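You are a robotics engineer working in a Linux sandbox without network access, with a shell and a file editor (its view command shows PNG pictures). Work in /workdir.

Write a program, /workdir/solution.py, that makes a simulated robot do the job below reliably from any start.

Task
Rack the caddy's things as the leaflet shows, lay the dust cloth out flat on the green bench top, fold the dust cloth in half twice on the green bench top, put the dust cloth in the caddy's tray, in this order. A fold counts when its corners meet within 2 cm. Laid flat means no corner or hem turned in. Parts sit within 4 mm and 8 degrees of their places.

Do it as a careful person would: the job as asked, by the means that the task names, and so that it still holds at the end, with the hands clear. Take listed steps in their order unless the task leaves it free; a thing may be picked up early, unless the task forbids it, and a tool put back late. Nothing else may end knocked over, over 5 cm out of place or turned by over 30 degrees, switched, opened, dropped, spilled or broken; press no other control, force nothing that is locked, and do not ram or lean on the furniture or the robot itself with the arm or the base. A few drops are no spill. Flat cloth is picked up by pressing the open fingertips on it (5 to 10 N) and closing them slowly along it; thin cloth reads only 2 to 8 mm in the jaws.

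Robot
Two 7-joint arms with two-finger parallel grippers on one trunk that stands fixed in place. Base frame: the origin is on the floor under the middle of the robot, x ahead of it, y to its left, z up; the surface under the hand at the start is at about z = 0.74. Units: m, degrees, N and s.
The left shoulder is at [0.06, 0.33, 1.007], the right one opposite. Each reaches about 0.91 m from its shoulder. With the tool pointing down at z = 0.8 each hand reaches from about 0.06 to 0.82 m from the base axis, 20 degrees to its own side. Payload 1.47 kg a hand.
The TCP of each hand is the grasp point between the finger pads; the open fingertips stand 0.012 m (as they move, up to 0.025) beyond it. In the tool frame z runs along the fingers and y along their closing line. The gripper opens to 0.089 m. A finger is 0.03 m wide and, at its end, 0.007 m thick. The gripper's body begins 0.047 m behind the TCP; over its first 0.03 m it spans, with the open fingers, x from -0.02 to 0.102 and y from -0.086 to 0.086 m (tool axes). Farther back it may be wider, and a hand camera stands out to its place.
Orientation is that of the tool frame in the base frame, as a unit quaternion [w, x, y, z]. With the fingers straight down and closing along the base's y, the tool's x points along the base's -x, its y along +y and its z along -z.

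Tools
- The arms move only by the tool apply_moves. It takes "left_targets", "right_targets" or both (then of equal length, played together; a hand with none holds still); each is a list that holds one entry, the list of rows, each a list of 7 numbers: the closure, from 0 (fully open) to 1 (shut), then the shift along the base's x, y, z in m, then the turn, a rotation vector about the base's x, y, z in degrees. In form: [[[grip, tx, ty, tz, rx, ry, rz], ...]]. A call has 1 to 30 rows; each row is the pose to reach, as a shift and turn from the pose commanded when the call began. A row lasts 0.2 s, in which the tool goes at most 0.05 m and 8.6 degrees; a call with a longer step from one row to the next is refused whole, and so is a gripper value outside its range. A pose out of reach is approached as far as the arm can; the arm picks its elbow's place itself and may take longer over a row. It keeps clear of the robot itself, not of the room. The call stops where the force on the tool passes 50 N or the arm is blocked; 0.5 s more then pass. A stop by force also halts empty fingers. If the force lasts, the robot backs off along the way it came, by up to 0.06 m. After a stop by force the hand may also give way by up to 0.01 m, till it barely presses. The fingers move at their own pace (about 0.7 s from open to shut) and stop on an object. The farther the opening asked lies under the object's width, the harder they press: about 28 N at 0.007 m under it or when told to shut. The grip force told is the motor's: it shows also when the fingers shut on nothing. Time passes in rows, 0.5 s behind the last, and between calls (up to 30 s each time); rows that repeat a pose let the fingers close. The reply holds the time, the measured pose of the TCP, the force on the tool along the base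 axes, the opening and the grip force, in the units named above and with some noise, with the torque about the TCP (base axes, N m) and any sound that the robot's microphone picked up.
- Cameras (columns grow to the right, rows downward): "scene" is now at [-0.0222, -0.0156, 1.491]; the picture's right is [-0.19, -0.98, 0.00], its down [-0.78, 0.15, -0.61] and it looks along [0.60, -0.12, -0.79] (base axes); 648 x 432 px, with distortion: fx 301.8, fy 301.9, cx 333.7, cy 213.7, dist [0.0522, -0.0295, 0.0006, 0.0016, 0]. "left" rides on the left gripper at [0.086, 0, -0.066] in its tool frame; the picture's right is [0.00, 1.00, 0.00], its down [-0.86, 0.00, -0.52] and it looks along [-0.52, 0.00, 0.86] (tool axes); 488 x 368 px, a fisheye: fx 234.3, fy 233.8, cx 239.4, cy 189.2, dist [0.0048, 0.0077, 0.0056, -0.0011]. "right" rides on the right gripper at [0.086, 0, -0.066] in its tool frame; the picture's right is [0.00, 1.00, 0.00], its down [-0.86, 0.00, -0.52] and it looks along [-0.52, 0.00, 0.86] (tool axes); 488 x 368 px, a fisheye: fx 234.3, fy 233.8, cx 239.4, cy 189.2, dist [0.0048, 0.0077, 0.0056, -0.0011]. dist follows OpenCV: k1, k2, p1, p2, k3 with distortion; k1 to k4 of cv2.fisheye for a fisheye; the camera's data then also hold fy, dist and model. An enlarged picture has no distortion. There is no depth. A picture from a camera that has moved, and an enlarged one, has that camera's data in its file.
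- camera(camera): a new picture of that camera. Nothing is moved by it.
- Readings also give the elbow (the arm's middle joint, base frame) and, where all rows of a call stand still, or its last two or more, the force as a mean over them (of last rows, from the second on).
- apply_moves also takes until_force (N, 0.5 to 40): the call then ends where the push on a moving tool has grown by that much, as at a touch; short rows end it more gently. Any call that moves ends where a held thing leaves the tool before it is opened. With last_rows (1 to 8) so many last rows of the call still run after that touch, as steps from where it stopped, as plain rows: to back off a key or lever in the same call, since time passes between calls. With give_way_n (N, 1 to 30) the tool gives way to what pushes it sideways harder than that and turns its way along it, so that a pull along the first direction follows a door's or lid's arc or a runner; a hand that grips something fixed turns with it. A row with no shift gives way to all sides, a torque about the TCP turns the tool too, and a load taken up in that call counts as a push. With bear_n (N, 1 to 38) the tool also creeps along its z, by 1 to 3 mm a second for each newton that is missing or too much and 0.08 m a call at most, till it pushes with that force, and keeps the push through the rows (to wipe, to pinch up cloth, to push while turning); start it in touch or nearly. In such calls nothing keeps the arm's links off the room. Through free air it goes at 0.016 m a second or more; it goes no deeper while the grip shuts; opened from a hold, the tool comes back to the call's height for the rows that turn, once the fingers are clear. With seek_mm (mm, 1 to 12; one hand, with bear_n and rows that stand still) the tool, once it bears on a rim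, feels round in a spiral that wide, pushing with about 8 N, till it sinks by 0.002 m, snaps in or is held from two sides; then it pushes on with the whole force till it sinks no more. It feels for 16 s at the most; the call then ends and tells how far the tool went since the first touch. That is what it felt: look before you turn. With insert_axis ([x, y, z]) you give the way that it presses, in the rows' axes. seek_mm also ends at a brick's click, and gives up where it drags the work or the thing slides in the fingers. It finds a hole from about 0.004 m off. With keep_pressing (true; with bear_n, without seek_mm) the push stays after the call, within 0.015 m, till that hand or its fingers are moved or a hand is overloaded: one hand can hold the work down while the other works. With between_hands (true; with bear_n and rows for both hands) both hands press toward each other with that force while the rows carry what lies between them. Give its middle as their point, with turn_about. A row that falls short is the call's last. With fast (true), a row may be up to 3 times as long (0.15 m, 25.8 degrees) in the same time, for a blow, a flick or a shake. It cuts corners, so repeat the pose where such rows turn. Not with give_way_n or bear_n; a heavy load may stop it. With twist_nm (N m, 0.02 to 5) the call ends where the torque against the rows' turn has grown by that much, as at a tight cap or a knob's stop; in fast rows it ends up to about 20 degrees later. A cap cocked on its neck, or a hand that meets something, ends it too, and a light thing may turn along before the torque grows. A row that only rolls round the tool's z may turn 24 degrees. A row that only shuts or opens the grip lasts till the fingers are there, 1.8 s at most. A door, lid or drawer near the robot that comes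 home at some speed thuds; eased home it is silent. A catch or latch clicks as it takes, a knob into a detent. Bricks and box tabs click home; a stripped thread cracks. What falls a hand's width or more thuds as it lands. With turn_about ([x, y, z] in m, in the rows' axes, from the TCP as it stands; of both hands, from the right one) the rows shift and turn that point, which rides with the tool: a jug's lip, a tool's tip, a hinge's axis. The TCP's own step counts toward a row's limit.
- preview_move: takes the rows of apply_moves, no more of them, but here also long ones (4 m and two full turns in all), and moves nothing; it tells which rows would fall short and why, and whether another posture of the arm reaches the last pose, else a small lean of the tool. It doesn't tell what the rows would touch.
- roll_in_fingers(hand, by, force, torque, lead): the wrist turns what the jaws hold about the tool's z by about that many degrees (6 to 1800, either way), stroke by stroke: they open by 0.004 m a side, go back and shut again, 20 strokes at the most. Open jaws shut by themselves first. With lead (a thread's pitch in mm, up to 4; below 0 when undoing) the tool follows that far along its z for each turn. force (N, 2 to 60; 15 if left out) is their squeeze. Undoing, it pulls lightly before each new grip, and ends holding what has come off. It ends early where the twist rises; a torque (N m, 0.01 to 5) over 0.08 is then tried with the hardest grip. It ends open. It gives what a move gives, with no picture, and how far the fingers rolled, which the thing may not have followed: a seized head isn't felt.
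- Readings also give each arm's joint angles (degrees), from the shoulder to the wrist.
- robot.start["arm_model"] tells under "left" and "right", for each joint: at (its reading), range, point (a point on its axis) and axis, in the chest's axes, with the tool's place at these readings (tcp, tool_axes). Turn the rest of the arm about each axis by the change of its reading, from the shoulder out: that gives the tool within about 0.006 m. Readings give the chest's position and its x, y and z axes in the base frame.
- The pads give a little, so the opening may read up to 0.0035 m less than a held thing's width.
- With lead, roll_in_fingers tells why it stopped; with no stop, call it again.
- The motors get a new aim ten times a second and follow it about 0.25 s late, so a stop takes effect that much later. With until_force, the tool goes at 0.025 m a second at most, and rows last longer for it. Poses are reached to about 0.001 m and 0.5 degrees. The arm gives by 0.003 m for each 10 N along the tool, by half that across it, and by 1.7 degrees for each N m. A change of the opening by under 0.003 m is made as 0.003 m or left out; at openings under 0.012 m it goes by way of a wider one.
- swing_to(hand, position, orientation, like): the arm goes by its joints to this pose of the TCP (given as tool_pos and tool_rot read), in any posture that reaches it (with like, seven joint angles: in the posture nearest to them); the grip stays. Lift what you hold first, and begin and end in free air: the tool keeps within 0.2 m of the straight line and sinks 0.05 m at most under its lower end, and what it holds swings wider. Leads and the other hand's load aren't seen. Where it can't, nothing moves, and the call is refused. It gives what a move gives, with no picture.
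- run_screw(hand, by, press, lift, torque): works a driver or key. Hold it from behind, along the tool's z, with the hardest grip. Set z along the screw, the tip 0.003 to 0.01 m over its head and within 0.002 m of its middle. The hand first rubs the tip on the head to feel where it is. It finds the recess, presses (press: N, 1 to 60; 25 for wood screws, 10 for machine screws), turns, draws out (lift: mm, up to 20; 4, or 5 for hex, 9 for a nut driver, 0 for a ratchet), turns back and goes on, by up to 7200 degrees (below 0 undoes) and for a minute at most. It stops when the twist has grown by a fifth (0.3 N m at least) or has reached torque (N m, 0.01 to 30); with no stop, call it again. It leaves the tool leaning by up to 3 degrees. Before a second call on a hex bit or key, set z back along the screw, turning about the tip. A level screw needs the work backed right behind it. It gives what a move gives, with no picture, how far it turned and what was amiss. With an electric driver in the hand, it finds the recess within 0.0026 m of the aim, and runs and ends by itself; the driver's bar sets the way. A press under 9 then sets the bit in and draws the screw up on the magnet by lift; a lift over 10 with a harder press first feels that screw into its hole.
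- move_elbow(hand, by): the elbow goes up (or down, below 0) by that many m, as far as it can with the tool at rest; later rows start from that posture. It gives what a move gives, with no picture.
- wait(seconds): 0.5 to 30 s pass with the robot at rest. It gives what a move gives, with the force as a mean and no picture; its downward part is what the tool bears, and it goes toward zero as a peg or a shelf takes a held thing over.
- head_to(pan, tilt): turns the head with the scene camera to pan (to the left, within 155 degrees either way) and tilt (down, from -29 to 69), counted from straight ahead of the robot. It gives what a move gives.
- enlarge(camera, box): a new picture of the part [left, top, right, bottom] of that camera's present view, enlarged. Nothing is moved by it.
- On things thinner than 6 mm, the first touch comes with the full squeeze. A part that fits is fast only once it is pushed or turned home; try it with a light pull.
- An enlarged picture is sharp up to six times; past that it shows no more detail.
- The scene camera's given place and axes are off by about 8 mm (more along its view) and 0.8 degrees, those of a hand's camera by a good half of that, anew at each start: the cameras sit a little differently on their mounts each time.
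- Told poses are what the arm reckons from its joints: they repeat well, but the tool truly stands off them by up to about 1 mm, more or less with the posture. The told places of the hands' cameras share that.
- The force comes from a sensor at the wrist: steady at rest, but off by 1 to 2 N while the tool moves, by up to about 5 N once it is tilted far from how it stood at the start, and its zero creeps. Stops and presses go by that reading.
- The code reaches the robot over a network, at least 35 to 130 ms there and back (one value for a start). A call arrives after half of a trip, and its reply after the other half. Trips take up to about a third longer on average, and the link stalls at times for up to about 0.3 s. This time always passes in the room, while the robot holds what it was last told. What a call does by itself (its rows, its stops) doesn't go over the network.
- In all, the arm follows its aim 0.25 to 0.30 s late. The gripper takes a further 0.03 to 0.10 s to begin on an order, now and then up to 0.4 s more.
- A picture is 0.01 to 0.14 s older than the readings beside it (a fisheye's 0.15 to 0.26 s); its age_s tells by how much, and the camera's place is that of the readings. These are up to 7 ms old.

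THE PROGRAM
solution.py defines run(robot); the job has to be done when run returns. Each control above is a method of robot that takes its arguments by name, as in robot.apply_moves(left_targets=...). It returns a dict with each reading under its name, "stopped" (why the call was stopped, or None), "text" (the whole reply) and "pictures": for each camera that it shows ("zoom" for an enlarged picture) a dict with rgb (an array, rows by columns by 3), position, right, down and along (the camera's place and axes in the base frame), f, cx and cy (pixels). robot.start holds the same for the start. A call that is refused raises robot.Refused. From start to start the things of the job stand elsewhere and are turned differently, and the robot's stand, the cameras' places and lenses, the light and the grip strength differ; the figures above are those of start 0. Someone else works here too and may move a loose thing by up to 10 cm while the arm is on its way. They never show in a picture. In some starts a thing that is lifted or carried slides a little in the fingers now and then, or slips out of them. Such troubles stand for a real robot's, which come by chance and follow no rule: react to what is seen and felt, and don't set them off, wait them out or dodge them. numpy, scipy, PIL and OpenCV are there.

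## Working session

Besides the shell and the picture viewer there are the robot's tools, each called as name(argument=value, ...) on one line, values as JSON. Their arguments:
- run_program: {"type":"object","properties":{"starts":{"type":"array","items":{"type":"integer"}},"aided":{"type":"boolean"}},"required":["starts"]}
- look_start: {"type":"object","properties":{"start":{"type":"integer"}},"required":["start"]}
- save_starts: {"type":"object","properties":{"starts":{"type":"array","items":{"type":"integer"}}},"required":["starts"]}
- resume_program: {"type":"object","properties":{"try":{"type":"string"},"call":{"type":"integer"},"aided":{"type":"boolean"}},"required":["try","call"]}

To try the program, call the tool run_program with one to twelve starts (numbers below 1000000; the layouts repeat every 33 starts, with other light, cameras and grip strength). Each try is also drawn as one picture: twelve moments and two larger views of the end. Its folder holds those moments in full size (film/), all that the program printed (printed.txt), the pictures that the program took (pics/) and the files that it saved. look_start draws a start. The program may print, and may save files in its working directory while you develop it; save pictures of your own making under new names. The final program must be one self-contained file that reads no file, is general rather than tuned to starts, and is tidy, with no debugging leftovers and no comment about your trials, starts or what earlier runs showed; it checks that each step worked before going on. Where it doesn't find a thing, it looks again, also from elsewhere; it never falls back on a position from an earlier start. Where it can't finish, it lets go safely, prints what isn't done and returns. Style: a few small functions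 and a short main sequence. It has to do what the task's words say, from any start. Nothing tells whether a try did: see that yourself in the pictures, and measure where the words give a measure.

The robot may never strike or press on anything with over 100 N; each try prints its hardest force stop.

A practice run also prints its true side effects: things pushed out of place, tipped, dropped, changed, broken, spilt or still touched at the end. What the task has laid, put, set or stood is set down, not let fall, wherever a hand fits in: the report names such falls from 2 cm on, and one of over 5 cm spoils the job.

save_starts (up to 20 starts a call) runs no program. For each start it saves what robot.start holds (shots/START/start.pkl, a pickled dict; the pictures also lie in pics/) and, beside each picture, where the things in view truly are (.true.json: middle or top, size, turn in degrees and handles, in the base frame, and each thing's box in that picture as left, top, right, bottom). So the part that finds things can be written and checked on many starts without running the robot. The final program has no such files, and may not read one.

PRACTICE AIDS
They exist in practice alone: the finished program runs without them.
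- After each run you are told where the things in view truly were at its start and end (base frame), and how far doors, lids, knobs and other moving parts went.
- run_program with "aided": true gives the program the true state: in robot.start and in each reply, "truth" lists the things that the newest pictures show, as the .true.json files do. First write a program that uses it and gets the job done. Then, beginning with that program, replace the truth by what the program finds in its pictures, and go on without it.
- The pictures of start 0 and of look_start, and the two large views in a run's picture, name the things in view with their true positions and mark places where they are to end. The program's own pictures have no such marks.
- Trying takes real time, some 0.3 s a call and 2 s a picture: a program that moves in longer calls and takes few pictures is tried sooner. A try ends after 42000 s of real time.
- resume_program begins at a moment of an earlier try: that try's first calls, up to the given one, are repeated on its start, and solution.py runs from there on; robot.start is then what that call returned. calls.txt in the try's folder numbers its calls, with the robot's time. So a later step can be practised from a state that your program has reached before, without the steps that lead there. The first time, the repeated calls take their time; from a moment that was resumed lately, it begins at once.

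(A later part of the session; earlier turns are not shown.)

```bash
cd /workdir; cat dev/src/c_caddy.py dev/src/d_rack.py
```

```text
# ------------------------------------------------- the caddy and its things
# The caddy's frame has its origin in the middle of the tray and y toward the rack.

TRAY_Z, RACK_Z, WALL_Z, PIN_Z = 0.746, 0.766, 0.776, 0.811
CADDY_MIDDLE = np.array([0, 0.057])
CADDY_CORNERS = np.array([(-0.118, -0.118), (0.118, -0.118), (0.118, 0.232), (-0.118, 0.232)])
CADDY_EDGES = np.vstack([
    side_edges([(-0.118, 0.115), *CADDY_CORNERS[:2], (0.118, 0.115)], WALL_Z, 20),
    side_edges([(0.118, 0.125), *CADDY_CORNERS[2:], (-0.118, 0.125)], RACK_Z, 16),
    box_edges((0, 0), (0.112, 0.112), WALL_Z, 20, hole=True),
    box_edges((0.03, 0.2033), (0.0285, 0.0135), RACK_Z, 6, hole=True),
    *(round_edges((x, 0.1468), 0.022, RACK_Z, 24, hole=True) for x in (-0.072, 0, 0.072))])
CADDY_WALLS = box_edges((0, 0), (0.115, 0.115), WALL_Z, 21)
CADDY_COLUMNS = np.array([(-0.036, 0.2033, 0.012, PIN_Z), (-0.09, 0.2033, 0.004, PIN_Z), (0.09, 0.2033, 0.004, PIN_Z),
                          *((x, y, 0.003, WALL_Z) for x, y in CADDY_WALLS[:, :2]),  # x, y, radius, top
                          *((x, 0.174, 0.062, RACK_Z) for x in (-0.06, 0, 0.06))])


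@dataclass(eq=False)
class Thing:
    name: str
    colour: tuple      # of its top
    edges: np.ndarray  # of its top
    width: float
    height: float
    squeeze: float     # how far under its width the jaws are asked to close
    place: tuple       # in the caddy's frame
    seat: float        # the height of its foot when racked
    entry: float       # the height at which its foot meets the rack
    round: bool = True

    @property
    def radius(self):
        return self.width / 2 if self.round else 0.029

    def shading(self, rgb):
        return likeness(rgb, self.colour, 0.22) * rgb.sum(axis=-1) * (80 / sum(self.colour))


TAPE = np.vstack([round_edges((0, 0), 0.024, 0, 36), round_edges((0, 0), 0.014, 0, 18, hole=True)])
SLEEVE = np.vstack([round_edges((0, 0), 0.0175, 0, 36), round_edges((0, 0), 0.0085, 0, 18, hole=True)])
POT, SPONGE = round_edges((0, 0), 0.021, 0, 36), box_edges((0, 0), (0.024, 0.009), 0, 12)
THINGS = [  # in the leaflet's order
    Thing("yellow tape", (175, 149, 49), TAPE, 0.048, 0.024, 0.005, (-0.036, 0.2033), RACK_Z, PIN_Z),
    Thing("purple tape", (105, 77, 103), TAPE, 0.048, 0.024, 0.005, (-0.036, 0.2033), RACK_Z + 0.024, PIN_Z),
    Thing("sponge", (176, 148, 47), SPONGE, 0.024, 0.075, 0.011, (0.03, 0.2033), TRAY_Z, RACK_Z, round=False),
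    Thing("sleeve", (158, 151, 116), SLEEVE, 0.035, 0.1, 0.008, (0.09, 0.2033), RACK_Z, PIN_Z),
    Thing("sleeve", (158, 151, 116), SLEEVE, 0.035, 0.1, 0.008, (-0.09, 0.2033), RACK_Z, PIN_Z),
    Thing("blue pot", (91, 101, 129), POT, 0.042, 0.056, 0.005, (-0.072, 0.1468), TRAY_Z, RACK_Z),
    Thing("green pot", (83, 119, 63), POT, 0.042, 0.056, 0.005, (0, 0.1468), TRAY_Z, RACK_Z),
    Thing("red pot", (155, 70, 56), POT, 0.042, 0.056, 0.005, (0.072, 0.1468), TRAY_Z, RACK_Z)]


def woodiness(rgb):
    return rgb @ np.array([1, -0.5, -0.3], np.float32)


def search_caddy(view, centre, half):
    """The caddy's rough frame within half of centre."""
    points = grid(centre, np.add(half, 0.25), 0.004)
    score, yaw = match_edges(woodiness(view.plan(points, 0.772)), points, CADDY_EDGES, np.arange(-180, 180, 3))
    best = np.unravel_index(score.argmax(), score.shape)
    return np.r_[points[best], yaw[best]]


def fit_caddy(view, guess):
    """The caddy's frame in this view, or None."""
    frame, _, share = fit_edges([view], woodiness, CADDY_EDGES, guess, (6, 3, 2))
    if share < 0.5:
        frame, _, share = fit_edges([view], woodiness, CADDY_EDGES, search_caddy(view, guess[:2], 0.12), (8, 6, 3, 2))
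    note('caddy', frame, share)
    return frame if share > 0.4 else None


def find_top(view, thing, z, centre, half, avoid=()):
    """The frame of the thing's top on the plane z within half of centre, or None."""
    points = grid(centre, half + 0.035, 0.0015)
    edges = thing.edges + [0, 0, z, 0, 0]
    score, yaw = match_edges(thing.shading(view.plan(points, z)), points, edges, range(0, 1 if thing.round else 180, 4))
    score[abs(points - centre).max(axis=2) > half] = 0
    for spot in avoid:
        score[distance(points, spot[:2]) < 0.033] = 0
    best = np.unravel_index(score.argmax(), score.shape)
    frame, _, share = fit_edges([view], thing.shading, edges, np.r_[points[best], yaw[best]], (4, 3, 2))
    SCORES.append((thing.name, round(half, 3), round(float(score[best]), 2), round(float(share), 2)))
    return frame if score[best] > 0.45 and share > 0.45 else None


class Survey:
    """The caddy's frame, its racked things and where the loose ones stand, from one view."""

    def __init__(self, view, frame):
        self.frame, self.loose = frame, {}
        self.racked = [thing for thing in THINGS if self._seated(view, thing)]
        if THINGS[1] in self.racked:  # the purple tape hides the yellow one that bears it
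            self.racked = list(dict.fromkeys([THINGS[0], *self.racked]))
        for thing in THINGS:
            taken = [*(placed(t.place, frame) for t in (thing, *self.racked)), *self.loose.values()]
            spot = thing not in self.racked and find_top(view, thing, TRAY_Z + thing.height, frame[:2], 0.2, taken)
            if isinstance(spot, np.ndarray):
                self.loose[thing] = spot

    def _seated(self, view, thing):
        place = placed(thing.place, self.frame)
        top = find_top(view, thing, thing.seat + thing.height, place, 0.006)
        return top is not None and distance(top[:2], place) < 0.005

    def obstacles(self, apart_from=(0, 0), by=0.015):
        """Upright columns (x, y, radius, top) that the hand has to miss."""
        columns = np.array([
            *np.c_[placed(CADDY_COLUMNS[:, :2], self.frame), CADDY_COLUMNS[:, 2:]],
            *((*placed(t.place, self.frame), t.radius, t.seat + t.height) for t in self.racked),
            *((*spot[:2], t.radius, TRAY_Z + t.height) for t, spot in self.loose.items())])
        return columns[distance(columns[:, :2], apart_from) > by]


def overview(frame, yaw):
    return in_reach("right", Pose(*placed((0, 0.04), frame) - 0.016 * unit(yaw), 0.95, yaw))


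def find_caddy(rig):
    """The caddy's rough frame, from the head."""
    rig.park("right")
    frame = search_caddy(rig.view("scene"), (0.62, -0.3), (0.25, 0.5))
    rig.swing("right", overview(frame, bearing("right", frame[:2])))
    return frame


def calibrate(rig, guess):
    """Finds how the right camera sits on its mount, from three sides; gives the caddy's frame."""
    views = []
    for turn in (0, -80, 80):
        rig.move({"right": overview(guess, bearing("right", guess[:2]) + turn)}, rest=1)
        views.append(rig.view("right"))
    guess = search_caddy(views[0], guess[:2], 0.12)
    frame, mount, share = fit_edges(views, woodiness, CADDY_EDGES, guess, (10, 6, 4, 3, 2), 0.004)
    note('mount', mount * 1000, share)
    if share < 0.5:
        raise Failed("the caddy was not found")
    rig.mounts["right"] = mount
    return frame


def survey_caddy(rig, guess):
    """Looks at the caddy from one side after another, till all its things are accounted for."""
    surveys = []
    for turn in (0, 180, 90, 270):
        yaw = wrap(guess[2], bearing("right", guess[:2]), 180) + turn
        yaw = bearing("right", guess[:2]) + np.clip(wrap(yaw - bearing("right", guess[:2])), -150, 150)
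        rig.move({"right": overview(guess, yaw)}, rest=1)
        view = rig.view("right")
        frame = fit_caddy(view, guess)
        guess = find_caddy(rig) if frame is None else frame
        if frame is not None:
            surveys.append(Survey(view, frame))
            rig.audit(surveys[-1])
            if len(surveys[-1].racked) + len(surveys[-1].loose) == len(THINGS):
                break
    if not surveys:
        raise Failed("the caddy was not found")
    return max(surveys, key=lambda survey: len(survey.racked) + len(survey.loose))


# ------------------------------------------------- sliding the caddy, racking

GRIP_DEPTH = 0.015  # of the fingertips under a thing's top
HOVER_Z = 0.89
HEADROOM = 0.018  # under a carried thing, which may slide down in the fingers
NUDGES = 0.0015 * np.array([(0, 0), (1, 0), (-1, 0), (0, 1), (0, -1), (1, 1), (-1, 1), (-1, -1), (1, -1), (2, 0), (-2, 0)])


def gaps(pose, obstacles, load=None):
    """How far each part of the upright hand, and its load, is beside and over each column."""
    jaw = pose.width / 2
    parts = [(0, 0.015, 0.015, jaw + 0.012), (0.02, 0.015, 0.015, jaw + 0.02),  # height over the tips, back, front, side
             (0.04, 0.02, 0.02, jaw + 0.035), (0.071, 0.02, 0.102, 0.086), (0.1, 0.04, 0.11, 0.086)]
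    if load:
        parts.append((GRIP_DEPTH - load.height, load.radius, load.radius, load.width / 2))
    rise, back, front, side = np.array(parts).T[..., None]
    x, y = turned(obstacles[:, :2] - pose.xy, -pose.yaw).T
    return np.hypot(x - x.clip(-back, front), y - y.clip(-side, side)) - obstacles[:, 2], pose.z + rise - obstacles[:, 3]


def clearance(pose, obstacles):
    return np.maximum(*gaps(pose, obstacles)).min()


def clearest(pose, turns, obstacles, like):
    """The pose, turned so that the hand has room and then so that its yaw is near like."""
    poses = [pose.but(yaw=wrap(pose.yaw + turn, bearing("right", pose.xy))) for turn in turns]
    return max((p for p in poses if abs(p.yaw - bearing("right", p.xy)) < 168),
               key=lambda p: min(clearance(p, obstacles), 0.012) - 1e-5 * abs(p.yaw - like))


def wall_hold(survey, shift):
    """A free hold on the tray's wall from which a pull by shift turns the caddy least."""
    def cost(pose):
        arm = pose.xy - placed(CADDY_MIDDLE, survey.frame)
        room = min(clearance(pose, survey.obstacles()[len(CADDY_COLUMNS):]), 0.008)
        out_of_reach = sum(not reaches("right", pose.moved(part * shift, 0.06)) for part in (0, 0.3, 1))
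        return abs(arm @ unit(heading(shift) + 90)) - 20 * room + out_of_reach

    walls = [w for w in edges_at(CADDY_WALLS, survey.frame)[(CADDY_WALLS[:, 1] < 0.09) & (abs(CADDY_WALLS[:, :2]).min(axis=1) < 0.09)]]
    return min((Pose(*w[:2], 0.762, heading(w[3:]) + turn, width=0.022) for w in walls for turn in (-90, 90)), key=cost)


def slide_caddy(rig, survey, goal):
    """Slides the caddy, unturned, till its origin is at the goal; gives the survey made there."""
    for _ in range(4):
        shift = goal - survey.frame[:2]
        if distance(shift, 0) < 0.012:
            return survey
        hold = wall_hold(survey, shift)
        rig.move({"right": [in_reach("right", hold.but(z=HOVER_Z + 0.02))]}, rest=1)
        frame = fit_caddy(rig.view("right"), survey.frame)
        if frame is not None and distance(frame[:2], survey.frame[:2]) < 0.004:
            rig.move({"right": [hold.moved(up=0.06), hold.moved(up=0.022)]})
            if not rig.move({"right": hold}, until_force=5):
                rig.grip("right", 0)
                rig.log(f'wall {turned(hold.xy - frame[:2], -frame[2])} shift {shift} lever {(hold.xy - placed(CADDY_MIDDLE, frame)) @ unit(heading(shift) + 90):.3f}')
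                if rig.holds("right", 0.008):
                    rig.move({"right": hold.but(width=0).moved(shift)}, step=0.012)
                    rig.log('slid')
            rig.let_go("right", hold.width, HOVER_Z + 0.02)
        survey = survey_caddy(rig, survey.frame + np.r_[rig.pose("right").xy - hold.xy, 0])
    raise Failed("the caddy could not be slid to its place")


def racking_spot(survey, bench_edge):
    """The nearest spot, nearer or to the right, where the upright hand reaches all over the caddy."""
    places = placed([thing.place for thing in THINGS], survey.frame)
    spots = np.vstack([places, *(spot[:2] for spot in survey.loose.values())])

    def cost(shift):
        too_far = distance(spots + shift, SHOULDER["right"][:2]).max() - 0.685
        overhang = bench_edge - shift[0] - min(placed(CADDY_MIDDLE, survey.frame)[0] - 0.08, places[:, 0].min() + 0.02)
        return distance(shift, 0) + 10 * max(too_far, 0) + 20 * max(overhang, 0)

    return survey.frame[:2] + min(-grid((0.15, 0.15), 0.15, 0.005).reshape(-1, 2), key=cost)


def take(rig, thing, survey):
    """Picks the thing up; tells whether that worked."""
    spot, top = survey.loose[thing], TRAY_Z + thing.height
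    hold = Pose(*spot[:2], top - GRIP_DEPTH, spot[2], width=thing.width + 0.014)
    hold = clearest(hold, range(0, 360, 5 if thing.round else 180), survey.obstacles(spot[:2]), rig.pose("right").yaw)
    note('take', thing.name, 'room', clearance(hold, survey.obstacles(spot[:2])), 'yaw', wrap(hold.yaw - survey.frame[2]))
    rig.move({"right": in_reach("right", hold.moved(-CAMERA_OFFSET * unit(hold.yaw)).but(z=HOVER_Z))}, rest=1)
    seen = find_top(rig.view("right"), thing, top, spot[:2], 0.01)
    if seen is None or distance(seen[:2], spot[:2]) > 0.008:
        note('NOT WHERE SEEN', SCORES[-1])
        return False
    rig.check(thing, seen)
    hold = hold.but(x=seen[0], y=seen[1], yaw=hold.yaw if thing.round else wrap(seen[2], hold.yaw, 180))
    rig.move({"right": [hold.but(z=HOVER_Z), hold.but(z=top + 0.012)]})
    if not rig.move({"right": hold}, until_force=5):
        rig.grip("right", thing.width - thing.squeeze)
        rig.log('gripped')
        if rig.holds("right", thing.width):
            return True
    rig.let_go("right", hold.width, HOVER_Z)
    return False


def carry(rig, thing, end, obstacles):
    """Carries the held thing to over this pose, on the way that lets it stay lowest."""
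    start = rig.pose("right").moved(up=0.015)

    def way(via):
        poses = [Pose(*p).but(z=start.z) for p in (*np.linspace(start, via, 9), *np.linspace(via, end, 9)[1:])]
        lifts = [np.max(HEADROOM - over, where=beside < 0.006, initial=0) for beside, over in (gaps(p, obstacles, thing) for p in poses)]
        lifts = np.maximum.accumulate([0, *lifts[1:], end.z - start.z])
        return [p.moved(up=lift) for k, p in enumerate(poses) for lift in lifts[k:k + 2]]

    def cost(poses):
        return distance(np.diff(poses, axis=0)[:, :2], 0) @ (np.array(poses)[1:, 2] - start.z + 0.03) ** 3

    vias = [start.but(x=x, y=y, yaw=yaw) for x, y in grid((start.xy + end.xy) / 2, 0.09, 0.0125).reshape(-1, 2)
            for yaw in np.linspace(start.yaw, end.yaw, 3) if reaches("right", Pose(x, y, end.z, yaw))]
    poses = min(map(way, vias), key=cost)
    rig.move({"right": [p for p, q in zip(poses, [None, *poses]) if p != q]}, step=0.025, rest=1)


def insert(rig, thing, seat):
    """Lowers the held thing into its place, feeling round for the hole or pin; tells whether it went in."""
    entry = seat.moved(up=thing.entry - thing.seat)
    rim = entry.z + 0.003
    for nudge in turned(NUDGES, seat.yaw):
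        if not rig.holds("right", thing.width):
            note('LOST')
            return False
        now = rig.pose("right")
        rig.move({"right": [now.moved(up=0.004), entry.moved(nudge).but(z=min(now.z + 0.004, entry.z + HEADROOM))]})
        if not rig.move({"right": entry.moved(nudge, -0.006)}, step=0.002, until_force=3):
            rig.move({"right": seat.moved(nudge, -0.002)}, until_force=6)
        rig.log(f'insert {nudge} {(rig.pose("right").z - seat.z) * 1000:.1f}')
        if rig.pose("right").z < min(rim - 0.0085, seat.z + 0.02):
            return True
        rim = rig.pose("right").z
        if rim > entry.z + 0.005:  # it has slid in the fingers
            break
    return False


def put(rig, thing, survey):
    """Sets the held thing down in its place or, failing that, back where it stood."""
    origin, place = rig.pose("right"), placed(thing.place, survey.frame)
    seat = Pose(*place, thing.seat + thing.height - GRIP_DEPTH, survey.frame[2], width=thing.width + 0.01)
    seat = clearest(seat, range(0, 360, 5 if thing.round else 180), survey.obstacles(place), origin.yaw)
    note('put', thing.name, 'room', clearance(seat, survey.obstacles(place)), 'yaw', wrap(seat.yaw - survey.frame[2]))
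    seat = seat.but(width=origin.width)
    carry(rig, thing, seat.moved(up=thing.entry - thing.seat + HEADROOM), survey.obstacles(origin.xy))
    rig.log('carried')
    frame = fit_caddy(rig.view("right"), survey.frame)
    shift = np.zeros(2) if frame is None else placed(thing.place, frame) - place
    note('held None (x)', shift * 1000)
    rig.check(thing, np.r_[rig.pose("right").xy, 0])
    if not insert(rig, thing, seat.moved(0.7 * shift)) and rig.holds("right", thing.width):
        note('PUT BACK')
        carry(rig, thing, origin.moved(up=HEADROOM), survey.obstacles(origin.xy))
        rig.move({"right": origin.moved(up=-0.012)}, step=0.002, until_force=3)
    rig.let_go("right", thing.width + 0.01, HOVER_Z)


def rack_things(rig, survey):
    """Racks the things in the leaflet's order; gives the last survey."""
    for _ in range(2 * len(THINGS)):
        thing = next((thing for thing in THINGS if thing not in survey.racked), None)
        if thing is None:
            return survey
        if thing not in survey.loose:
            raise Failed(f"the {thing.name} was not found")
        if take(rig, thing, survey):
            put(rig, thing, survey)
        survey = survey_caddy(rig, survey.frame)
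    raise Failed("not all things could be racked")
```

```bash
cd /workdir; cat dev/lib0.py dev/cl3.py; cat dev/fake.py dev/kcheck.py dev/rl.py dev/show.py dev/logs.sh; cat /tmp/p.py
```

```text
import numpy as np
import cv2
from scipy.spatial.transform import Rotation as Rot

SHOULDER = {"left": np.array([0.06, 0.33]), "right": np.array([0.06, -0.33])}
SIDE = {"left": 1, "right": -1}
OPEN = 0.089

def unit(deg):
    return np.array([np.cos(np.radians(deg)), np.sin(np.radians(deg))])
def heading(v):
    return np.degrees(np.arctan2(v[1], v[0]))
def wrap(a, about=0.0, period=360.0):
    return (a - about + period / 2) % period - period / 2 + about
def pose(xy, z, yaw, lean=(0, 0), width=OPEN):
    return np.array([xy[0], xy[1], z, yaw, lean[0], lean[1], width], float)
def rotation(p):
    return Rot.from_rotvec([p[5], -p[4], 0], degrees=True) * Rot.from_euler("xz", [180, p[3]], degrees=True)
def P(p, **k):
    q=np.array(p,float)
    for n,v in k.items():
        if n=='xy': q[:2]=v
        elif n=='dxy': q[:2]+=v
        elif n=='lean': q[4:6]=v
        elif n[0]=='d': q[dict(x=0,y=1,z=2,yaw=3,w=6)[n[1:]]]+=v
        else: q[dict(x=0,y=1,z=2,yaw=3,w=6)[n]]=v
    return q

class Abort(Exception): pass
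class Rig:
    def __init__(s, robot):
        s.robot = robot; s.now = dict(robot.start); s.width = {h: s.now[h+'_gripper_width'] if s.now.get(h+'_grip_force',0)<5 else 0 for h in SIDE} if 'left_gripper_width' in s.now else None
        if s.width is None:
            s.call('wait',seconds=0.5); s.width = {h: s.now[h+'_gripper_width'] if s.now.get(h+'_grip_force',0)<5 else 0 for h in SIDE}
    def call(s, name, **k):
        r = getattr(s.robot, name)(**k); s.now.update(r); return r
    def at(s, h):
        w, x, y, z = s.now[h + "_tool_rot"]; R = Rot.from_quat([x, y, z, w]); p = np.array(s.now[h + "_tool_pos"])
        f = R.apply([0, 0, 1]); n = np.hypot(f[0], f[1]) + 1e-9
        lean = f[:2] / n * np.degrees(np.arctan2(n, -f[2]))
        side = (Rot.from_rotvec([-lean[1], lean[0], 0], degrees=True) * R).apply([1, 0, 0])
        return pose(p, p[2], wrap(heading(side), heading(p[:2] - SHOULDER[h])), lean, s.width[h])
    def move(s, step=0.04, turn=7.5, gstep=1.0, hold=0, opts={}, **paths):
        hands = list(paths); start = np.array([s.at(h) for h in hands])
        keys = np.stack([np.atleast_2d(paths[h]) for h in hands], 1)
        rows = []; a = start
        for b in keys:
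            d = b - a
            n = max(1, int(np.ceil(max(np.linalg.norm(d[:, :3], axis=1).max() / step, np.linalg.norm(d[:, 3:6], axis=1).max() / turn, np.abs(d[:,6]).max()/gstep))))
            rows += [a + d * (i + 1) / n for i in range(n)]; a = b
        rows += [a] * hold
        while rows:
            n = 30 if len(rows)<=30 and np.abs(np.array(rows)[:,:,3]-start[:,3]).max()<160 else 20
            part, rows = rows[:n], rows[n:]
            t = {}
            for k, h in enumerate(hands):
                R0 = rotation(start[k]).inv()
                t[h + "_targets"] = [[[float(np.clip(1 - p[k][6] / OPEN, 0, 1)), *map(float, p[k][:3] - start[k][:3]), *map(float, (rotation(p[k]) * R0).as_rotvec(degrees=True))] for p in part]]
                s.width[h] = part[-1][k][6]
            r = s.call("apply_moves", **t, **opts)
            if r["stopped"]:
                print('stopped:',r['stopped'][:90])
                if 'left the tool' in r['stopped'] and not opts:
                    i=int(r['stopped'].split('row ')[1].split()[0]); rest=np.array((part+rows)[min(i,len(part)-1):])
                    return s.move(step=step*1.02,turn=turn*1.02,**{h:rest[:,k] for k,h in enumerate(hands)})
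                if not opts: raise Abort(r['stopped'])
                return r["stopped"]
            start = part[-1]
    def swing(s, h, p):
        x, y, z, w = rotation(p).as_quat(); az = heading(p[:2] - SHOULDER[h])
        like = [-SIDE[h] * az, 10, 0, 100, 0, 70, SIDE[h] * wrap(p[3] - az)]
        return s.call("swing_to", hand=h, position=[float(v) for v in p[:3]], orientation=[float(v) for v in (w, x, y, z)], like=[float(v) for v in like])
    def park(s,h):
        s.swing(h,pose((0.22,0.68*SIDE[h]),1.08,65*SIDE[h]))
    def log(s, tag='', hands=('left','right')):
        print(f"{tag} t={s.now['t']}", *[f"{h[0]}:{np.round(s.at(h)[:3],4).tolist()} {np.round(s.at(h)[3:6]).tolist()} F{s.now[h+'_contact_force']} w{s.now[h+'_gripper_width']} g{s.now[h+'_grip_force']}" for h in hands], s.now.get('sound',''))
    def zoom(s, X, r, cam='scene'):
        if not hasattr(s,'scene'): s.scene=s.call('camera',camera='scene')['pictures']['scene']
        p=s.scene; d=np.array(X)-p['position']; z=d@p['along']; u=p['cx']+p['f']*(d@p['right'])/z; v=p['cy']+p['f']*(d@p['down'])/z; k=p['f']*r/z
        return s.call('enlarge',camera=cam,box=[int(max(0,u-1.5*k)),int(max(0,v-k)),int(min(648,u+1.5*k)),int(min(432,v+k))])['pictures']['zoom']
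    def thing(s,n): 
        return next((t for t in s.now.get('truth',[]) if t['name']==n),None)
    def cloth(s,tag=''):
        t=s.thing('dust cloth')
        if t: print(tag,'cloth',t['own_corners'],t['top_z'],t['lies_open'],{k:v for k,v in t.items() if k not in('name','centre','corners','top_z','own_corners','lies_open','box')}); return np.array(t['own_corners'])

def slack(h, p):
    """How much farther the wrist could stretch from the shoulder at this pose."""
    axis = rotation(p).apply([0, 0, 1]); d = p[:3] - 0.247 * axis - np.r_[SHOULDER[h], 1.007]
    along = d @ axis
    return 0.635 - np.hypot(along, np.sqrt(d @ d - along ** 2) - 0.076)
def leaned(h, p, way=None):
    way = unit(heading(p[:2] - SHOULDER[h]) if way is None else way)
    for a in range(0, 62, 2):
        q = P(p, lean=p[4:6] + a * way)
        if slack(h, q) > 0: break
    return q
import os,sys
START=int('0'+''.join(c for c in os.getcwd().split('start')[-1].split('_')[0] if c.isdigit()))
S=0.34
def U(v): v=np.array(v,float)[:2]; return v/np.linalg.norm(v)
def tip(p): return p[:3]+0.0245*rotation(p).apply([0,0,1])
def at_tip(p,xyz): q=p.copy(); q[:3]+=np.array(xyz)-tip(p); return q
def tip_pose(h,xy,z,ridge,w,lean=0,yaw=None,up=0.06):
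    az=heading(np.array(xy)-SHOULDER[h]); yaw=wrap(ridge,az,180) if yaw is None else yaw
    way=unit(wrap(ridge,az,180))
    for a in range(lean,62,2):
        p=at_tip(pose(xy,0,yaw,a*way,w),[*xy,z+0.015*np.sin(np.radians(a))])
        if slack(h,P(p,dz=up))>0: break
    return p
def reach(h,xyz,yaw,lean=(0,0),w=0):
    way=unit(heading(np.array(xyz[:2])-SHOULDER[h]))
    for a in range(0,62,2):
        p=at_tip(pose((0,0),0,yaw,np.array(lean)+a*way,w),xyz)
        if slack(h,p)>0: break
    return p
def held(g,h): return g.now[h+'_gripper_width']>0.0006
def touch(g,hands):
    for k in range(3):
        todo=[h for h in hands if k==0 or g.now[h+'_contact_force'][2]<1.0]
        if not todo or (k and len(hands)==1): return
        g.move(**{h:P(g.at(h),dz=-0.05) for h in todo},step=0.005,opts=dict(until_force=3))
        hands=todo
def pinch(g,force=7,gap=0.012,fix={},n=2,up=0.03,**ps):
    g.move(**{h:[leaned(h,P(p,dz=0.04)),P(p,dz=gap)] for h,p in ps.items()})
    touch(g,list(ps))
    g.move(**{h:g.at(h) for h in ps},hold=3,opts=dict(bear_n=force)); g.log('bear',ps); g.pinched={h:g.at(h) for h in ps}
    n=10 if fix else n; fs=list(np.linspace(0,0.72,n)[1:])+[1] if n>2 else [0.5,1]
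    g.move(**{h:[P(g.at(h),dxy=fix.get(h,0)*p[6]/2*f,w=p[6]*(1-f)) for f in fs] for h,p in ps.items()},hold=3 if fix else 1,opts=dict(bear_n=force)); g.log('shut',ps)
    g.move(**{h:P(g.at(h),dz=up,w=0) for h in ps},step=0.015); g.log('lift',ps)
    return [h for h in ps if not held(g,h)]
def grab(g,make,hands=SIDE,gap=0.012,force=7,**kw):
    todo=list(hands)
    for k in range(3):
        ps={h:make(h,k) for h in todo}
        if k: g.move(**{h:P(g.at(h),w=ps[h][6]) for h in todo})
        todo=pinch(g,gap=gap,force=force+3*k,**kw,**ps)
        if not todo: return
        print('MISSED',todo,k)
        for h in todo: g.call('camera',camera=h)
    raise Abort('no grip')
def ground(p,uv,z):
    d=p['along']+np.outer((uv[:,0]-p['cx'])/p['f'],p['right'])+np.outer((uv[:,1]-p['cy'])/p.get('fy',p['f']),p['down'])
    return (p['position']+d*((z-p['position'][2])/d[:,2:]))[:,:2]
def look(g,c,tag,r=0.2):
    g.move(**{h:leaned(h,P(g.at(h),dz=0.05)) for h in SIDE if g.at(h)[2]<0.9} or {'right':g.at('right')})
    g.move(left=pose((0.36,0.47),1.0,np.clip(g.at('left')[3],-90,90),width=0.05),right=leaned('right',pose((c[0]-0.05,c[1]),1.07,0,(12,0)),0),step=0.048,turn=8.3)
    p=g.call('enlarge',camera='right',box=[60,40,420,280])['pictures']['zoom']; g.pic={k:np.array(v) if isinstance(v,list) else v for k,v in p.items()}
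    return g.cloth(tag)
def outline(g,z):
    a=cv2.GaussianBlur(g.pic['rgb'].astype(np.float32),(0,0),1.0)+1; m=((a[...,0]/a[...,1]>1.35)&(a[...,2]/a[...,0]<0.40)).astype(np.uint8)
    m=cv2.morphologyEx(m,cv2.MORPH_OPEN,np.ones((5,5))); c=max(cv2.findContours(m,cv2.RETR_EXTERNAL,cv2.CHAIN_APPROX_NONE)[0],key=cv2.contourArea)[:,0]
    return ground(g.pic,c.astype(float),z)+g.off
def sides(o,a):
    (cx,cy),_,t=cv2.minAreaRect((o*1000).astype(np.float32)); a=unit(wrap(t,heading(a),90)); n=np.array([a[1],-a[0]]); c=np.array([cx,cy])/1000
    u,v=(o-c)@a,(o-c)@n; mu,mv=np.ptp(u)/2,np.ptp(v)/2
    e=[np.median(u[(abs(v)<0.6*mv)&(u*s>0)]) for s in(-1,1)]; f=[np.median(v[(abs(u)<0.6*mu)&(v*s>0)]) for s in(-1,1)]
    return c+a*np.mean(e)+n*np.mean(f),a,n,e[1]-e[0],f[1]-f[0]
def spreadof(C): return round(1000*max(np.linalg.norm(p[:2]-q[:2]) for p in C for q in C))
def aside(g,hands=SIDE):
    def way(h):
        p=g.at(h); e=pose((0.36,0.47*SIDE[h]),1.0,p[3],width=0.04); e[3]=np.clip(e[3],-120,120)
        return [leaned(h,P(p,dz=0.05)),e]
    g.move(**{h:way(h) for h in hands},step=0.048,turn=8.3)
def goto(g,**ps):
    g.move(**{h:[leaned(h,P(p,z=0.88))] for h,p in ps.items()},step=0.048,turn=8.3)
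def corner_pose(h,C,k,other,mode,w,k_try=0,z=0.742,ins=0.0,lean=0,yaw=None):
    a=U(C[(k+1)%4]-C[k]);b=U(C[(k-1)%4]-C[k])
    if (k+1)%4!=other: a,b=b,a
    e=ins+0.006*k_try; w=w+0.008*k_try
    da,db,ridge={'perp':(w/2+0.006+e,0.013+e,heading(b)),'par':(0.012+e,w/2+0.006+e,heading(a)),'diag':(w/2+0.004+e,w/2+0.004+e,heading(a+b))}[mode]
    return tip_pose(h,C[k,:2]+da*a+db*b,z,ridge,w,lean=lean,yaw=None if yaw is None else wrap(ridge,yaw,180))
def spread(g,along,way,yc,x0,release,tag):
    turn=wrap(90-heading(along)); yaw={h:g.at(h)[3]+turn for h in SIDE}; ln={h:np.zeros(2) for h in SIDE}
    d=np.linalg.norm(tip(g.at('left'))-tip(g.at('right')))/2-0.004
    def B(x,z,half,lean=0): return {h:reach(h,[x,yc+SIDE[h]*half,z],yaw[h],(lean,0)) for h in SIDE}
    g.move(**{h:reach(h,[*tip(g.at(h))[:2],0.93],g.at(h)[3],g.at(h)[4:6]) for h in SIDE},step=0.035)
    xh=max(x0-0.04,0.24) if way==1 else 0.52
    m=(tip(g.at('left'))+tip(g.at('right')))/2; m[:2]=0.7*m[:2]+0.3*np.array([xh,yc]); m[2]=1.09; al=unit(heading(along)+turn*0.4)
    g.move(**{h:[reach(h,m+SIDE[h]*d*np.r_[al,0],yaw[h]-0.6*turn),B(xh,1.10,max(d,0.10))[h]] for h in SIDE},step=0.04);g.log('hang')
    if not all(held(g,h) for h in SIDE): raise Abort('lost')
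    g.move(**B(xh,1.10,0.17),step=0.005,opts=dict(until_force=2));g.log('taut')
    half=min(0.165,(tip(g.at('left'))[1]-tip(g.at('right'))[1])/2-0.003)
    xe=x0+0.015
    if way==-1: pts=[(xe+0.31,1.05,0),(xe+0.265,1.005,0),(xe+0.035,0.775,0),(xe+0.005,0.76,0),(xe,0.752,0)]
    else: pts=[(xh,1.08,0),(xh,0.95,0),(x0+0.12,0.81,10),(x0+0.305,0.765,25),(x0+0.33,0.754,25)]
    g.move(**B(*pts[0][:2],half,pts[0][2]),step=0.035,hold=1)
    g.move(**{h:[B(x,z,half,l)[h] for x,z,l in pts[1:]] for h in SIDE},step=0.025);g.log('laid');g.cloth('laid')
    if release=='open':
        g.move(**{h:P(g.at(h),w=0.04,dz=0.003) for h in SIDE},hold=1)
    else:
        g.move(**{h:g.at(h) for h in SIDE},hold=3,opts=dict(bear_n=4))
        d={}
        for h in SIDE:
            p=g.at(h);n=unit(p[3]+90);n*=np.sign(n@np.array([way,SIDE[h]]));d[h]=[P(p,dxy=n*release/2*f,w=release*f) for f in(0.35,0.7,1)]
        g.move(**d,opts=dict(bear_n=4));g.log('unpinch')
    return look(g,[x0+0.17,yc,0.74],tag)
def from_tray(g,pair,modes,w,yc,x0):
    C=np.array(g.thing('dust cloth')['own_corners']);k=dict(zip(SIDE,pair));o=dict(zip(SIDE,pair[::-1]))
    def make(h,t): return corner_pose(h,C,k[h],o[h],modes[h[0]],w,t,z=0.7465,ins=0.008 if k[h]==2 else 0.002,lean=30 if h=='right' and (pair[0]==3 or modes['r']=='par') else 0,
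        yaw=(-80 if pair[0]==3 else 45) if h=='left' else None)
    for h in('right','left'): g.swing(h,leaned(h,P(make(h,0),z=0.9)))
    grab(g,make,gap=0.03)
    return spread(g,C[pair[0]]-C[pair[1]],1 if pair[0]==3 else -1,yc,x0,'open','lay1')
def relay(g,C,mode,w,release,yc,x0,way,tag):
    best=None
    for k in range(4):
        i,j=k,(k+1)%4
        if C[i,1]<C[j,1]: i,j=j,i
        L=np.linalg.norm(C[i,:2]-C[j,:2]); m=(C[i]+C[j])/2; wy=1 if m[0]>C[:,0].mean() else -1
        sc=min(L,0.285)-5*max(0,max(C[i,2],C[j,2])-0.745)+0.05*way*(m[0]-C[:,0].mean())/0.15
        if best is None or sc>best[0]: best=(sc,i,j,L)
    _,i,j,L=best; al=U(C[i]-C[j]); body=C.mean(0)[:2]-(C[i]+C[j])[:2]/2; wy=1 if body@np.array([al[1],-al[0]])<0 else -1
    print('relay',i,j,round(L,3),wy); k=dict(left=i,right=j);o=dict(left=j,right=i)
    n=np.array([al[1],-al[0]])*-wy; D=C.copy()
    for a,b in((i,j),(j,i)):
        r=[q for q in((a+1)%4,(a-1)%4) if q!=b][0]; D[r,:2]=C[a,:2]+0.3*n
    def make(h,t): return corner_pose(h,D,k[h],o[h],mode,w,t,lean=24 if wy==1 and mode!='par' else 0,yaw=90*SIDE[h] if mode=='par' else None)
    goto(g,**{h:make(h,0) for h in SIDE}); grab(g,make,force=9,fix={h:-SIDE[h]*al*1.1 for h in SIDE})
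    return spread(g,al,wy,yc,x0,release,tag),wy
def order(C):
    C=C[:,:2];c=C.mean(0);a=np.array([heading(p-c) for p in C])
    return [C[np.argmin(abs(wrap(a-t)))] for t in(135,-135,-45,45)]  # near-left near-right far-right far-left
def lay(g,hands,d,hang,end,stroke,drag=0.04,pic=False):
    t={h:tip(g.at(h))[:2] for h in hands};p0={h:g.at(h) for h in hands};m=np.mean(list(t.values()),0); shift=end-d*(hang+drag)-m
    def K(s,z,f=1): return {h:reach(h,[*(t[h]+f*shift+d*s),0.74+z],p0[h][3],p0[h][4:6]) for h in hands}
    g.move(**K(0,hang+0.025,0),step=0.02);g.log('up',hands)
    if pic: g.zoom([*m,0.83],0.15)
    g.move(**{h:[K(*k)[h] for k in[(0,hang+0.015),(0.04,hang-0.02),(hang+drag-0.03,0.035),(hang+drag,0.012)]] for h in hands},step=0.02,turn=6);g.log('down',hands)
    g.move(**{h:P(g.at(h),w=0.024) for h in hands},hold=1)
    g.move(**{h:[leaned(h,P(g.at(h),dz=0.008)),leaned(h,P(g.at(h),dxy=d*stroke,dz=0.012)),leaned(h,P(g.at(h),dxy=d*stroke,dz=0.05))] for h in hands},step=0.012)
def fold1(g,C,c,way,w,stroke):
    Q=order(C);m=dict(left=(Q[0]+Q[3])/2,right=(Q[1]+Q[2])/2);a=U(m['left']-m['right']);d=np.array([a[1],-a[0]])*way
    def make(h,t): return tip_pose(h,m[h]-SIDE[h]*a*(0.025+0.01*t),0.742,heading(a),w+0.01*t,yaw=wrap(heading(a*SIDE[h]),90*SIDE[h]))
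    goto(g,**{h:make(h,0) for h in SIDE});grab(g,make);lay(g,SIDE,d,0.17-w/2,(m['left']+m['right'])/2+d*(0.07-w/2),stroke)
    C=look(g,c,'fold1'); s=C[np.argsort(C[:,1])]; print('RESULT fold1',spreadof(s[:2]),spreadof(s[2:])); return C
def tipz(w): return np.interp(w,[0,.02,.035,.05,.07,.089],[.0241,.025,.0245,.0228,.0184,.012])
def unpinch(g,h,w,force=5,fix=0):
    g.move(**{h:g.at(h)},hold=3,opts=dict(bear_n=force)); q=g.at(h)
    g.move(**{h:[P(q,dxy=-fix*w/2*f,w=min(w*f,OPEN)) for f in(0.25,0.5,0.75,1.0)]},opts=dict(bear_n=force)); g.move(**{h:P(g.at(h),dz=0.05)})
def squeeze(g,p,force,n,fix=0):
    h='right'; g.move(right=[P(p,dz=0.04),P(p,dz=0.012)]); touch(g,[h]); g.move(right=g.at(h),hold=3,opts=dict(bear_n=force)); q=g.at(h); w=p[6]
    ws=list(np.linspace(w,0.013,n+1)[1:])+[0]
    g.move(right=[P(q,dxy=fix*(w-v)/2,dz=tipz(v)-tipz(w) if n>3 else 0,w=v) for v in ws],hold=3,opts=dict(bear_n=force)); g.log('shut',[h])
    return g.now['right_gripper_width']
def fold2(g,c,tries,release):
    m,a,n,la,ln=sides(outline(g,0.746),unit(90)); print('strip',m.round(3),round(heading(a),1),round(la,3),round(ln,3))
    goto(g,right=tip_pose('right',m,0.745,heading(n),tries[0][0]))
    for w,force,n_ in tries:
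        p=tip_pose('right',m,0.745,heading(n),w); got=squeeze(g,p,force,n_)
        g.move(right=P(g.at('right'),dz=0.02),step=0.01); print('PINCH2',w,force,n_,got,g.now['right_gripper_width']); g.zoom([*m,0.76],0.11)
        if 0.0031<g.now['right_gripper_width']<0.0075: break
        g.move(right=P(g.at('right'),dz=-0.018),step=0.01); unpinch(g,'right',w)
    else: raise Abort('no two layers')
    lay1(g,-a,0.17-w/2,m-a*(0.01-w/2),release,w/2)
    if release=='stay': return a
    C=look(g,c,'fold2'); print('RESULT fold2',spreadof(C),g.thing('dust cloth')['lies_open']); return a
def lay1(g,d,hang,end,release,ridge,drag=0.04):
    h='right'; p0=g.at(h); t=tip(p0)[:2]; s0=end-d*(hang+drag)
    K=lambda xy,z: reach(h,[*xy,0.74+z],p0[3])
    g.move(right=K(t,hang+0.025),step=0.02,turn=6);g.log('up',[h]); g.zoom([*t,0.83],0.14)
    g.move(right=[K(s0+d*s,z) for s,z in[(0,hang+0.015),(0.04,hang-0.02),(hang+drag-0.03,0.035),(hang+drag,0.012)]],step=0.02,turn=6); g.zoom([*end,0.76],0.09); g.cloth('down')
    if release=='stay':
        g.move(right=P(g.at(h),w=OPEN),hold=4); g.zoom([*end,0.76],0.09); C=g.cloth('stay'); print('RESULT fold2',spreadof(C)); return
    g.move(right=P(g.at(h),w=0.03),hold=1)
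    g.move(right=[P(g.at(h),dz=0.008),P(g.at(h),dxy=d*release,dz=0.012),P(g.at(h),dxy=d*release,dz=0.06)],step=0.012); g.zoom([*end,0.76],0.09)
def nose(N,a,n,tilt,w):
    t=np.radians(tilt); z=np.r_[a*np.sin(t),-np.cos(t)]; y=np.r_[a*np.cos(t),np.sin(t)]; c=np.array(N)+y*w/2-z*tipz(w)
    return pose(c,c[2],heading(n),a*tilt,w)
def carry(g,c,a,kind,**k):
    h='right'
    if kind=='again':
        e=tip(g.at(h))[:2]; g.move(right=[P(g.at(h),dz=-0.008),P(g.at(h),dz=-0.008,w=0.04),P(g.at(h),dz=0.004,w=0)],hold=1); hang=0.14
    else:
        m,a,n,la,ln=sides(outline(g,0.75),a); print('packet',m.round(3),round(heading(a),1),round(la,3),round(ln,3)); e=m-a*la/2; hang=0.15
    if kind=='scoop':
        t=42; z=0.74+0.007*np.sin(np.radians(t))+0.001; w=k['w']; Q=lambda s,dz,w=w: nose([*(e+a*s),z+dz],a,n,t,w)
        g.move(right=[Q(-0.02,0.08),Q(-0.02,0.012)],step=0.045,turn=8); touch(g,[h]); z+=g.at(h)[2]-Q(0,0)[2]+0.0012; print('nose z',z)
        if k.get('pin'):
            p=at_tip(pose((0,0),0,0,-a*15,0),[*(e+a*0.11),0.75]); g.move(left=[P(p,dz=0.08),P(p,dz=0.02)],step=0.045); touch(g,['left'])
        g.move(right=Q(-0.02,0)); g.move(right=Q(k['go'],k.get('rise',0)),step=k['step'],hold=1); g.zoom([*e,0.76],0.07)
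        g.move(right=[Q(k['go'],k.get('rise',0)+0.004*f,w*(1-f)) for f in(0.25,0.5,0.7,1)],hold=2); g.zoom([*e,0.76],0.07)
        if k.get('pin'): g.move(left=[P(g.at('left'),dz=0.05),pose((0.36,0.47),1.0,0,width=0.05)],step=0.048)
    if kind=='wide':
        p=tip_pose(h,e+a*k['at'],0.75,heading(n),OPEN); goto(g,right=p); squeeze(g,p,k['force'],k['n'],a*k['fix']); g.zoom([*e,0.76],0.09); hang=0.17-k['at']-0.04
    print('GRIP',kind,g.now['right_gripper_width'])
    if not held(g,h): raise Abort('no grip')
    if kind=='wide' and k['at']>0.06:
        p=g.at(h); g.move(right=P(p,dz=0.10),step=0.02); g.zoom([*m,0.80],0.12); g.move(right=[P(p,dz=0.05),P(p,dz=0.03,dxy=-a*0.03),P(p,dz=0.004,dxy=-a*0.01)],step=0.01); unpinch(g,h,OPEN)
    else: lay1(g,-a,hang,e,0.03,0)
    C=look(g,c,'carry'); print('RESULT carry',spreadof(C),g.thing('dust cloth')['lies_open']); return a,spreadof(C)
"""Kinematic stand-in for the robot: checks calls for form, step limits and reach; no physics."""
import sys,os,pickle,json,numpy as np
sys.path.insert(0,'/workdir/dev')
from scipy.spatial.transform import Rotation as Rot
import kin,cam
class Fake:
    class Refused(Exception):pass
    def __init__(s,i):
        s.start=pickle.load(open(f'/workdir/shots/{i%33}/start.pkl','rb'));s.r={k:v for k,v in s.start.items()};s.start['truth']=s.r['truth']=list(cam.truth(i).values());s.A=kin.arms(i%33);s.calls=0;s.bad=0
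    def pose(s,h):
        w,x,y,z=s.r[h+'_tool_rot'];return np.array(s.r[h+'_tool_pos']),Rot.from_quat([x,y,z,w])
    def set(s,h,p,R,q0=None):
        q,e=s.A[h].ik(p,R.as_matrix(),s.r[h+'_joint angles'] if q0 is None else q0)
        if e>0.002: s.bad+=1;print('UNREACHABLE call',s.calls,h,p.round(3),round(e,3),q.round()) if s.bad<2 else 0
        x,y,z,w=R.as_quat();s.r[h+'_tool_pos']=p.tolist();s.r[h+'_tool_rot']=[w,x,y,z];s.r[h+'_joint angles']=q.tolist()
    def clear(s):
        P=[]
        for h in s.A:
            t,R,pts,_=s.A[h].fk(np.array(s.r[h+'_joint angles']));c=[pts[3],pts[5],pts[6],t-0.06*R[:,2]]
            P.append(np.concatenate([np.linspace(a,b,8) for a,b in zip(c,c[1:])]))
        d=np.linalg.norm(P[0][:,None]-P[1],axis=2).min()
        if d<0.13: print('ARMS CLOSE call',s.calls,round(d,3))
    def apply_moves(s,**k):
        s.calls+=1
        for h in s.A:
            if h+'_targets' in k:
                rows=np.array(k[h+'_targets'][0]);assert 1<=len(rows)<=30 and np.isfinite(rows).all();p,R=s.pose(h);a=np.zeros(7)
                for r in rows:
                    assert np.linalg.norm(r[1:4]-a[1:4])<=0.05 and np.degrees((Rot.from_rotvec(r[4:],degrees=True)*Rot.from_rotvec(a[4:],degrees=True).inv()).magnitude())<=8.6,(a,r);a=r
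                    s.set(h,p+r[1:4],Rot.from_rotvec(r[4:],degrees=True)*R)
        s.clear();s.r['t']+=0.2*len(rows)+0.6;return dict(s.r)
    def swing_to(s,hand,position,orientation,like=None):
        s.calls+=1;w,x,y,z=orientation;s.set(hand,np.array(position),Rot.from_quat([x,y,z,w]),like);s.clear();s.r['t']+=3;return dict(s.r)
    def enlarge(s,**k): s.calls+=1;return dict(s.r,pictures={'zoom':s.start['pictures']['scene']})
    def __getattr__(s,n): return lambda **k: dict(s.r)
if __name__=='__main__':
    for i in map(int,sys.argv[1:]):
        os.makedirs(f'/tmp/f/start{i}',exist_ok=True);os.chdir(f'/tmp/f/start{i}');ns={};exec(open('/workdir/solution.py').read(),ns);f=Fake(i)
        if 'look' in ns:
            old=ns['look']
            def look(g,c,tag,r=0):
                old(g,c,tag);c=np.array(c);g.c=c
                return np.array([[c[0]+a,c[1]+b,0.74] for a,b in((.165,.17),(-.165,.17),(-.165,-.17),(.165,-.17))])
            ns['outline']=lambda g,z:g.c[:2]+np.array([[np.cos(t),np.sin(t)] for t in np.linspace(0,6.28,200)]).clip(-.6,.6)*.15
            ns['look']=look;ns['Rig'].cloth=lambda *a:np.zeros((4,3));ns['spreadof']=lambda C:5;f.r['right_gripper_width']=0.004
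        ns['held']=lambda *a:True;ns['touch']=lambda *a:None;next(t for t in f.r['truth'] if t['name']=='dust cloth')['lies_open']=1;ns['Rig'].log=lambda *a:None;ns['run'](f);print(i,'t',round(f.r['t']),'calls',f.calls)
"""Kinematic check of solution.py with perception stubbed by the given patch file."""
import sys,os; sys.path.insert(0,'/workdir/dev')
from fake import *
for i in map(int,sys.argv[2:]):
    os.makedirs(f'/tmp/f/start{i}',exist_ok=True);os.chdir(f'/tmp/f/start{i}');ns={};exec(open('/workdir/solution.py').read(),ns);f=Fake(i);ns['F']=f;exec(open(sys.argv[1]).read(),ns);ns['run'](f);print(i,'t',round(f.r['t']),'calls',f.calls,'bad',f.bad)
from load import *
import re,json
np.set_printoptions(suppress=True,precision=4,linewidth=200)
SCORES=[]; note=lambda *a:None
def runviews(d,cam='right'):
    log=open(d+'/log.txt').read(); m=re.search(r'mount \[(.*?)\]',log); mount=np.array(m[1].split(),float)/1000
    P=sorted(glob.glob(d+f'/pics/*_{cam}.png'))[1:]; g=V(P[0]).gain
    return [V(p,g,mount) for p in P],P,log
import sys,glob
sys.path.insert(0,'/workdir/dev')
from cam import *
d=sorted(glob.glob('/workdir/runs/*'+sys.argv[1]+'*'))[-1] if not sys.argv[1].startswith('L') else sorted(glob.glob('/workdir/runs/*'))[-1]
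fs=[f for f in sorted(glob.glob(d+'/pics/*.png')) if not f.split('/')[-1].startswith('000')]
sel=sys.argv[2] if len(sys.argv)>2 else ':'
kind=sys.argv[5] if len(sys.argv)>5 else ''
fs=[f for f in fs if kind in f.split('/')[-1]]
fs=eval(f'fs[{sel}]') if ':' in sel else [fs[int(i)] for i in sel.split(',')]
n=int(sys.argv[3]) if len(sys.argv)>3 else 3; s=float(sys.argv[4]) if len(sys.argv)>4 else 0.75
ims=[]
for f in fs:
    i=cv2.resize(cv2.imread(f),None,fx=s,fy=s,interpolation=cv2.INTER_AREA if s<1 else cv2.INTER_CUBIC);cv2.putText(i,f.split('/')[-1][:-4],(3,14),0,0.45,(0,255,255),1);ims.append(i)
cv2.imwrite('/tmp/a.png',tile(ims,n));print(d,len(fs))
#!/bin/bash
# usage: logs.sh RUNPREFIX pattern
for d in /workdir/runs/$1_start*; do echo "== $d"; grep -E "${2:-.}" $d/log.txt | sed 's/, /,/g; s/ {}//; s/0\.\([0-9]\)/.\1/g' | cut -c1-${3:-200}; done
note=lambda *a:(print(*a) if a[0] in('take','put') and a[3]<0.004 else None); Rig.log=lambda s,t,*a:(print(t) if 'wall' in t else None); Rig.check=lambda *a:None; Rig.view=lambda *a:None; Rig.audit=lambda *a:None
T=[t for t in F.r['truth'] if t['name']=="caddy's tray"][0]
CUR=[np.r_[T['top'][:2],T['yaw']]]; DONE=[]; SCORES.append(0)
search_caddy=lambda *a:CUR[0]
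def fit_caddy(v,g): CUR[0]=g; return g
fit_edges=lambda v,s,e,c,*a:(c,np.zeros(6),1)
U=[(-.04,0),(.04,0),(0,-.073),(0.073,.073),(0,.073),(.073,-.073),(-.073,-.073),(-.073,.073)]
def find_top(view,thing,z,c,half,*a): return np.r_[placed(U[THINGS.index(thing)],CUR[0]),CUR[0][2]+90]
Survey._seated=lambda s,v,t:t in DONE
_put=put
def put(rig,t,s): _put(rig,t,s); DONE.append(t)
Rig.holds=lambda *a:True
_mv=Rig.move
def mv(s,p,step=0.044,*a,**k):
    if step==0.025 and len(sys.argv)==3: print(len(p['right']),[(*(turned(q.xy-CUR[0][:2],-CUR[0][2])*1000).round().astype(int).tolist(),round(q.z*1000),round(wrap(q.yaw-CUR[0][2]))) for q in p['right'][::3]+p['right'][-1:]])
    return _mv(s,p,step,*a,**k)
Rig.move=mv
```

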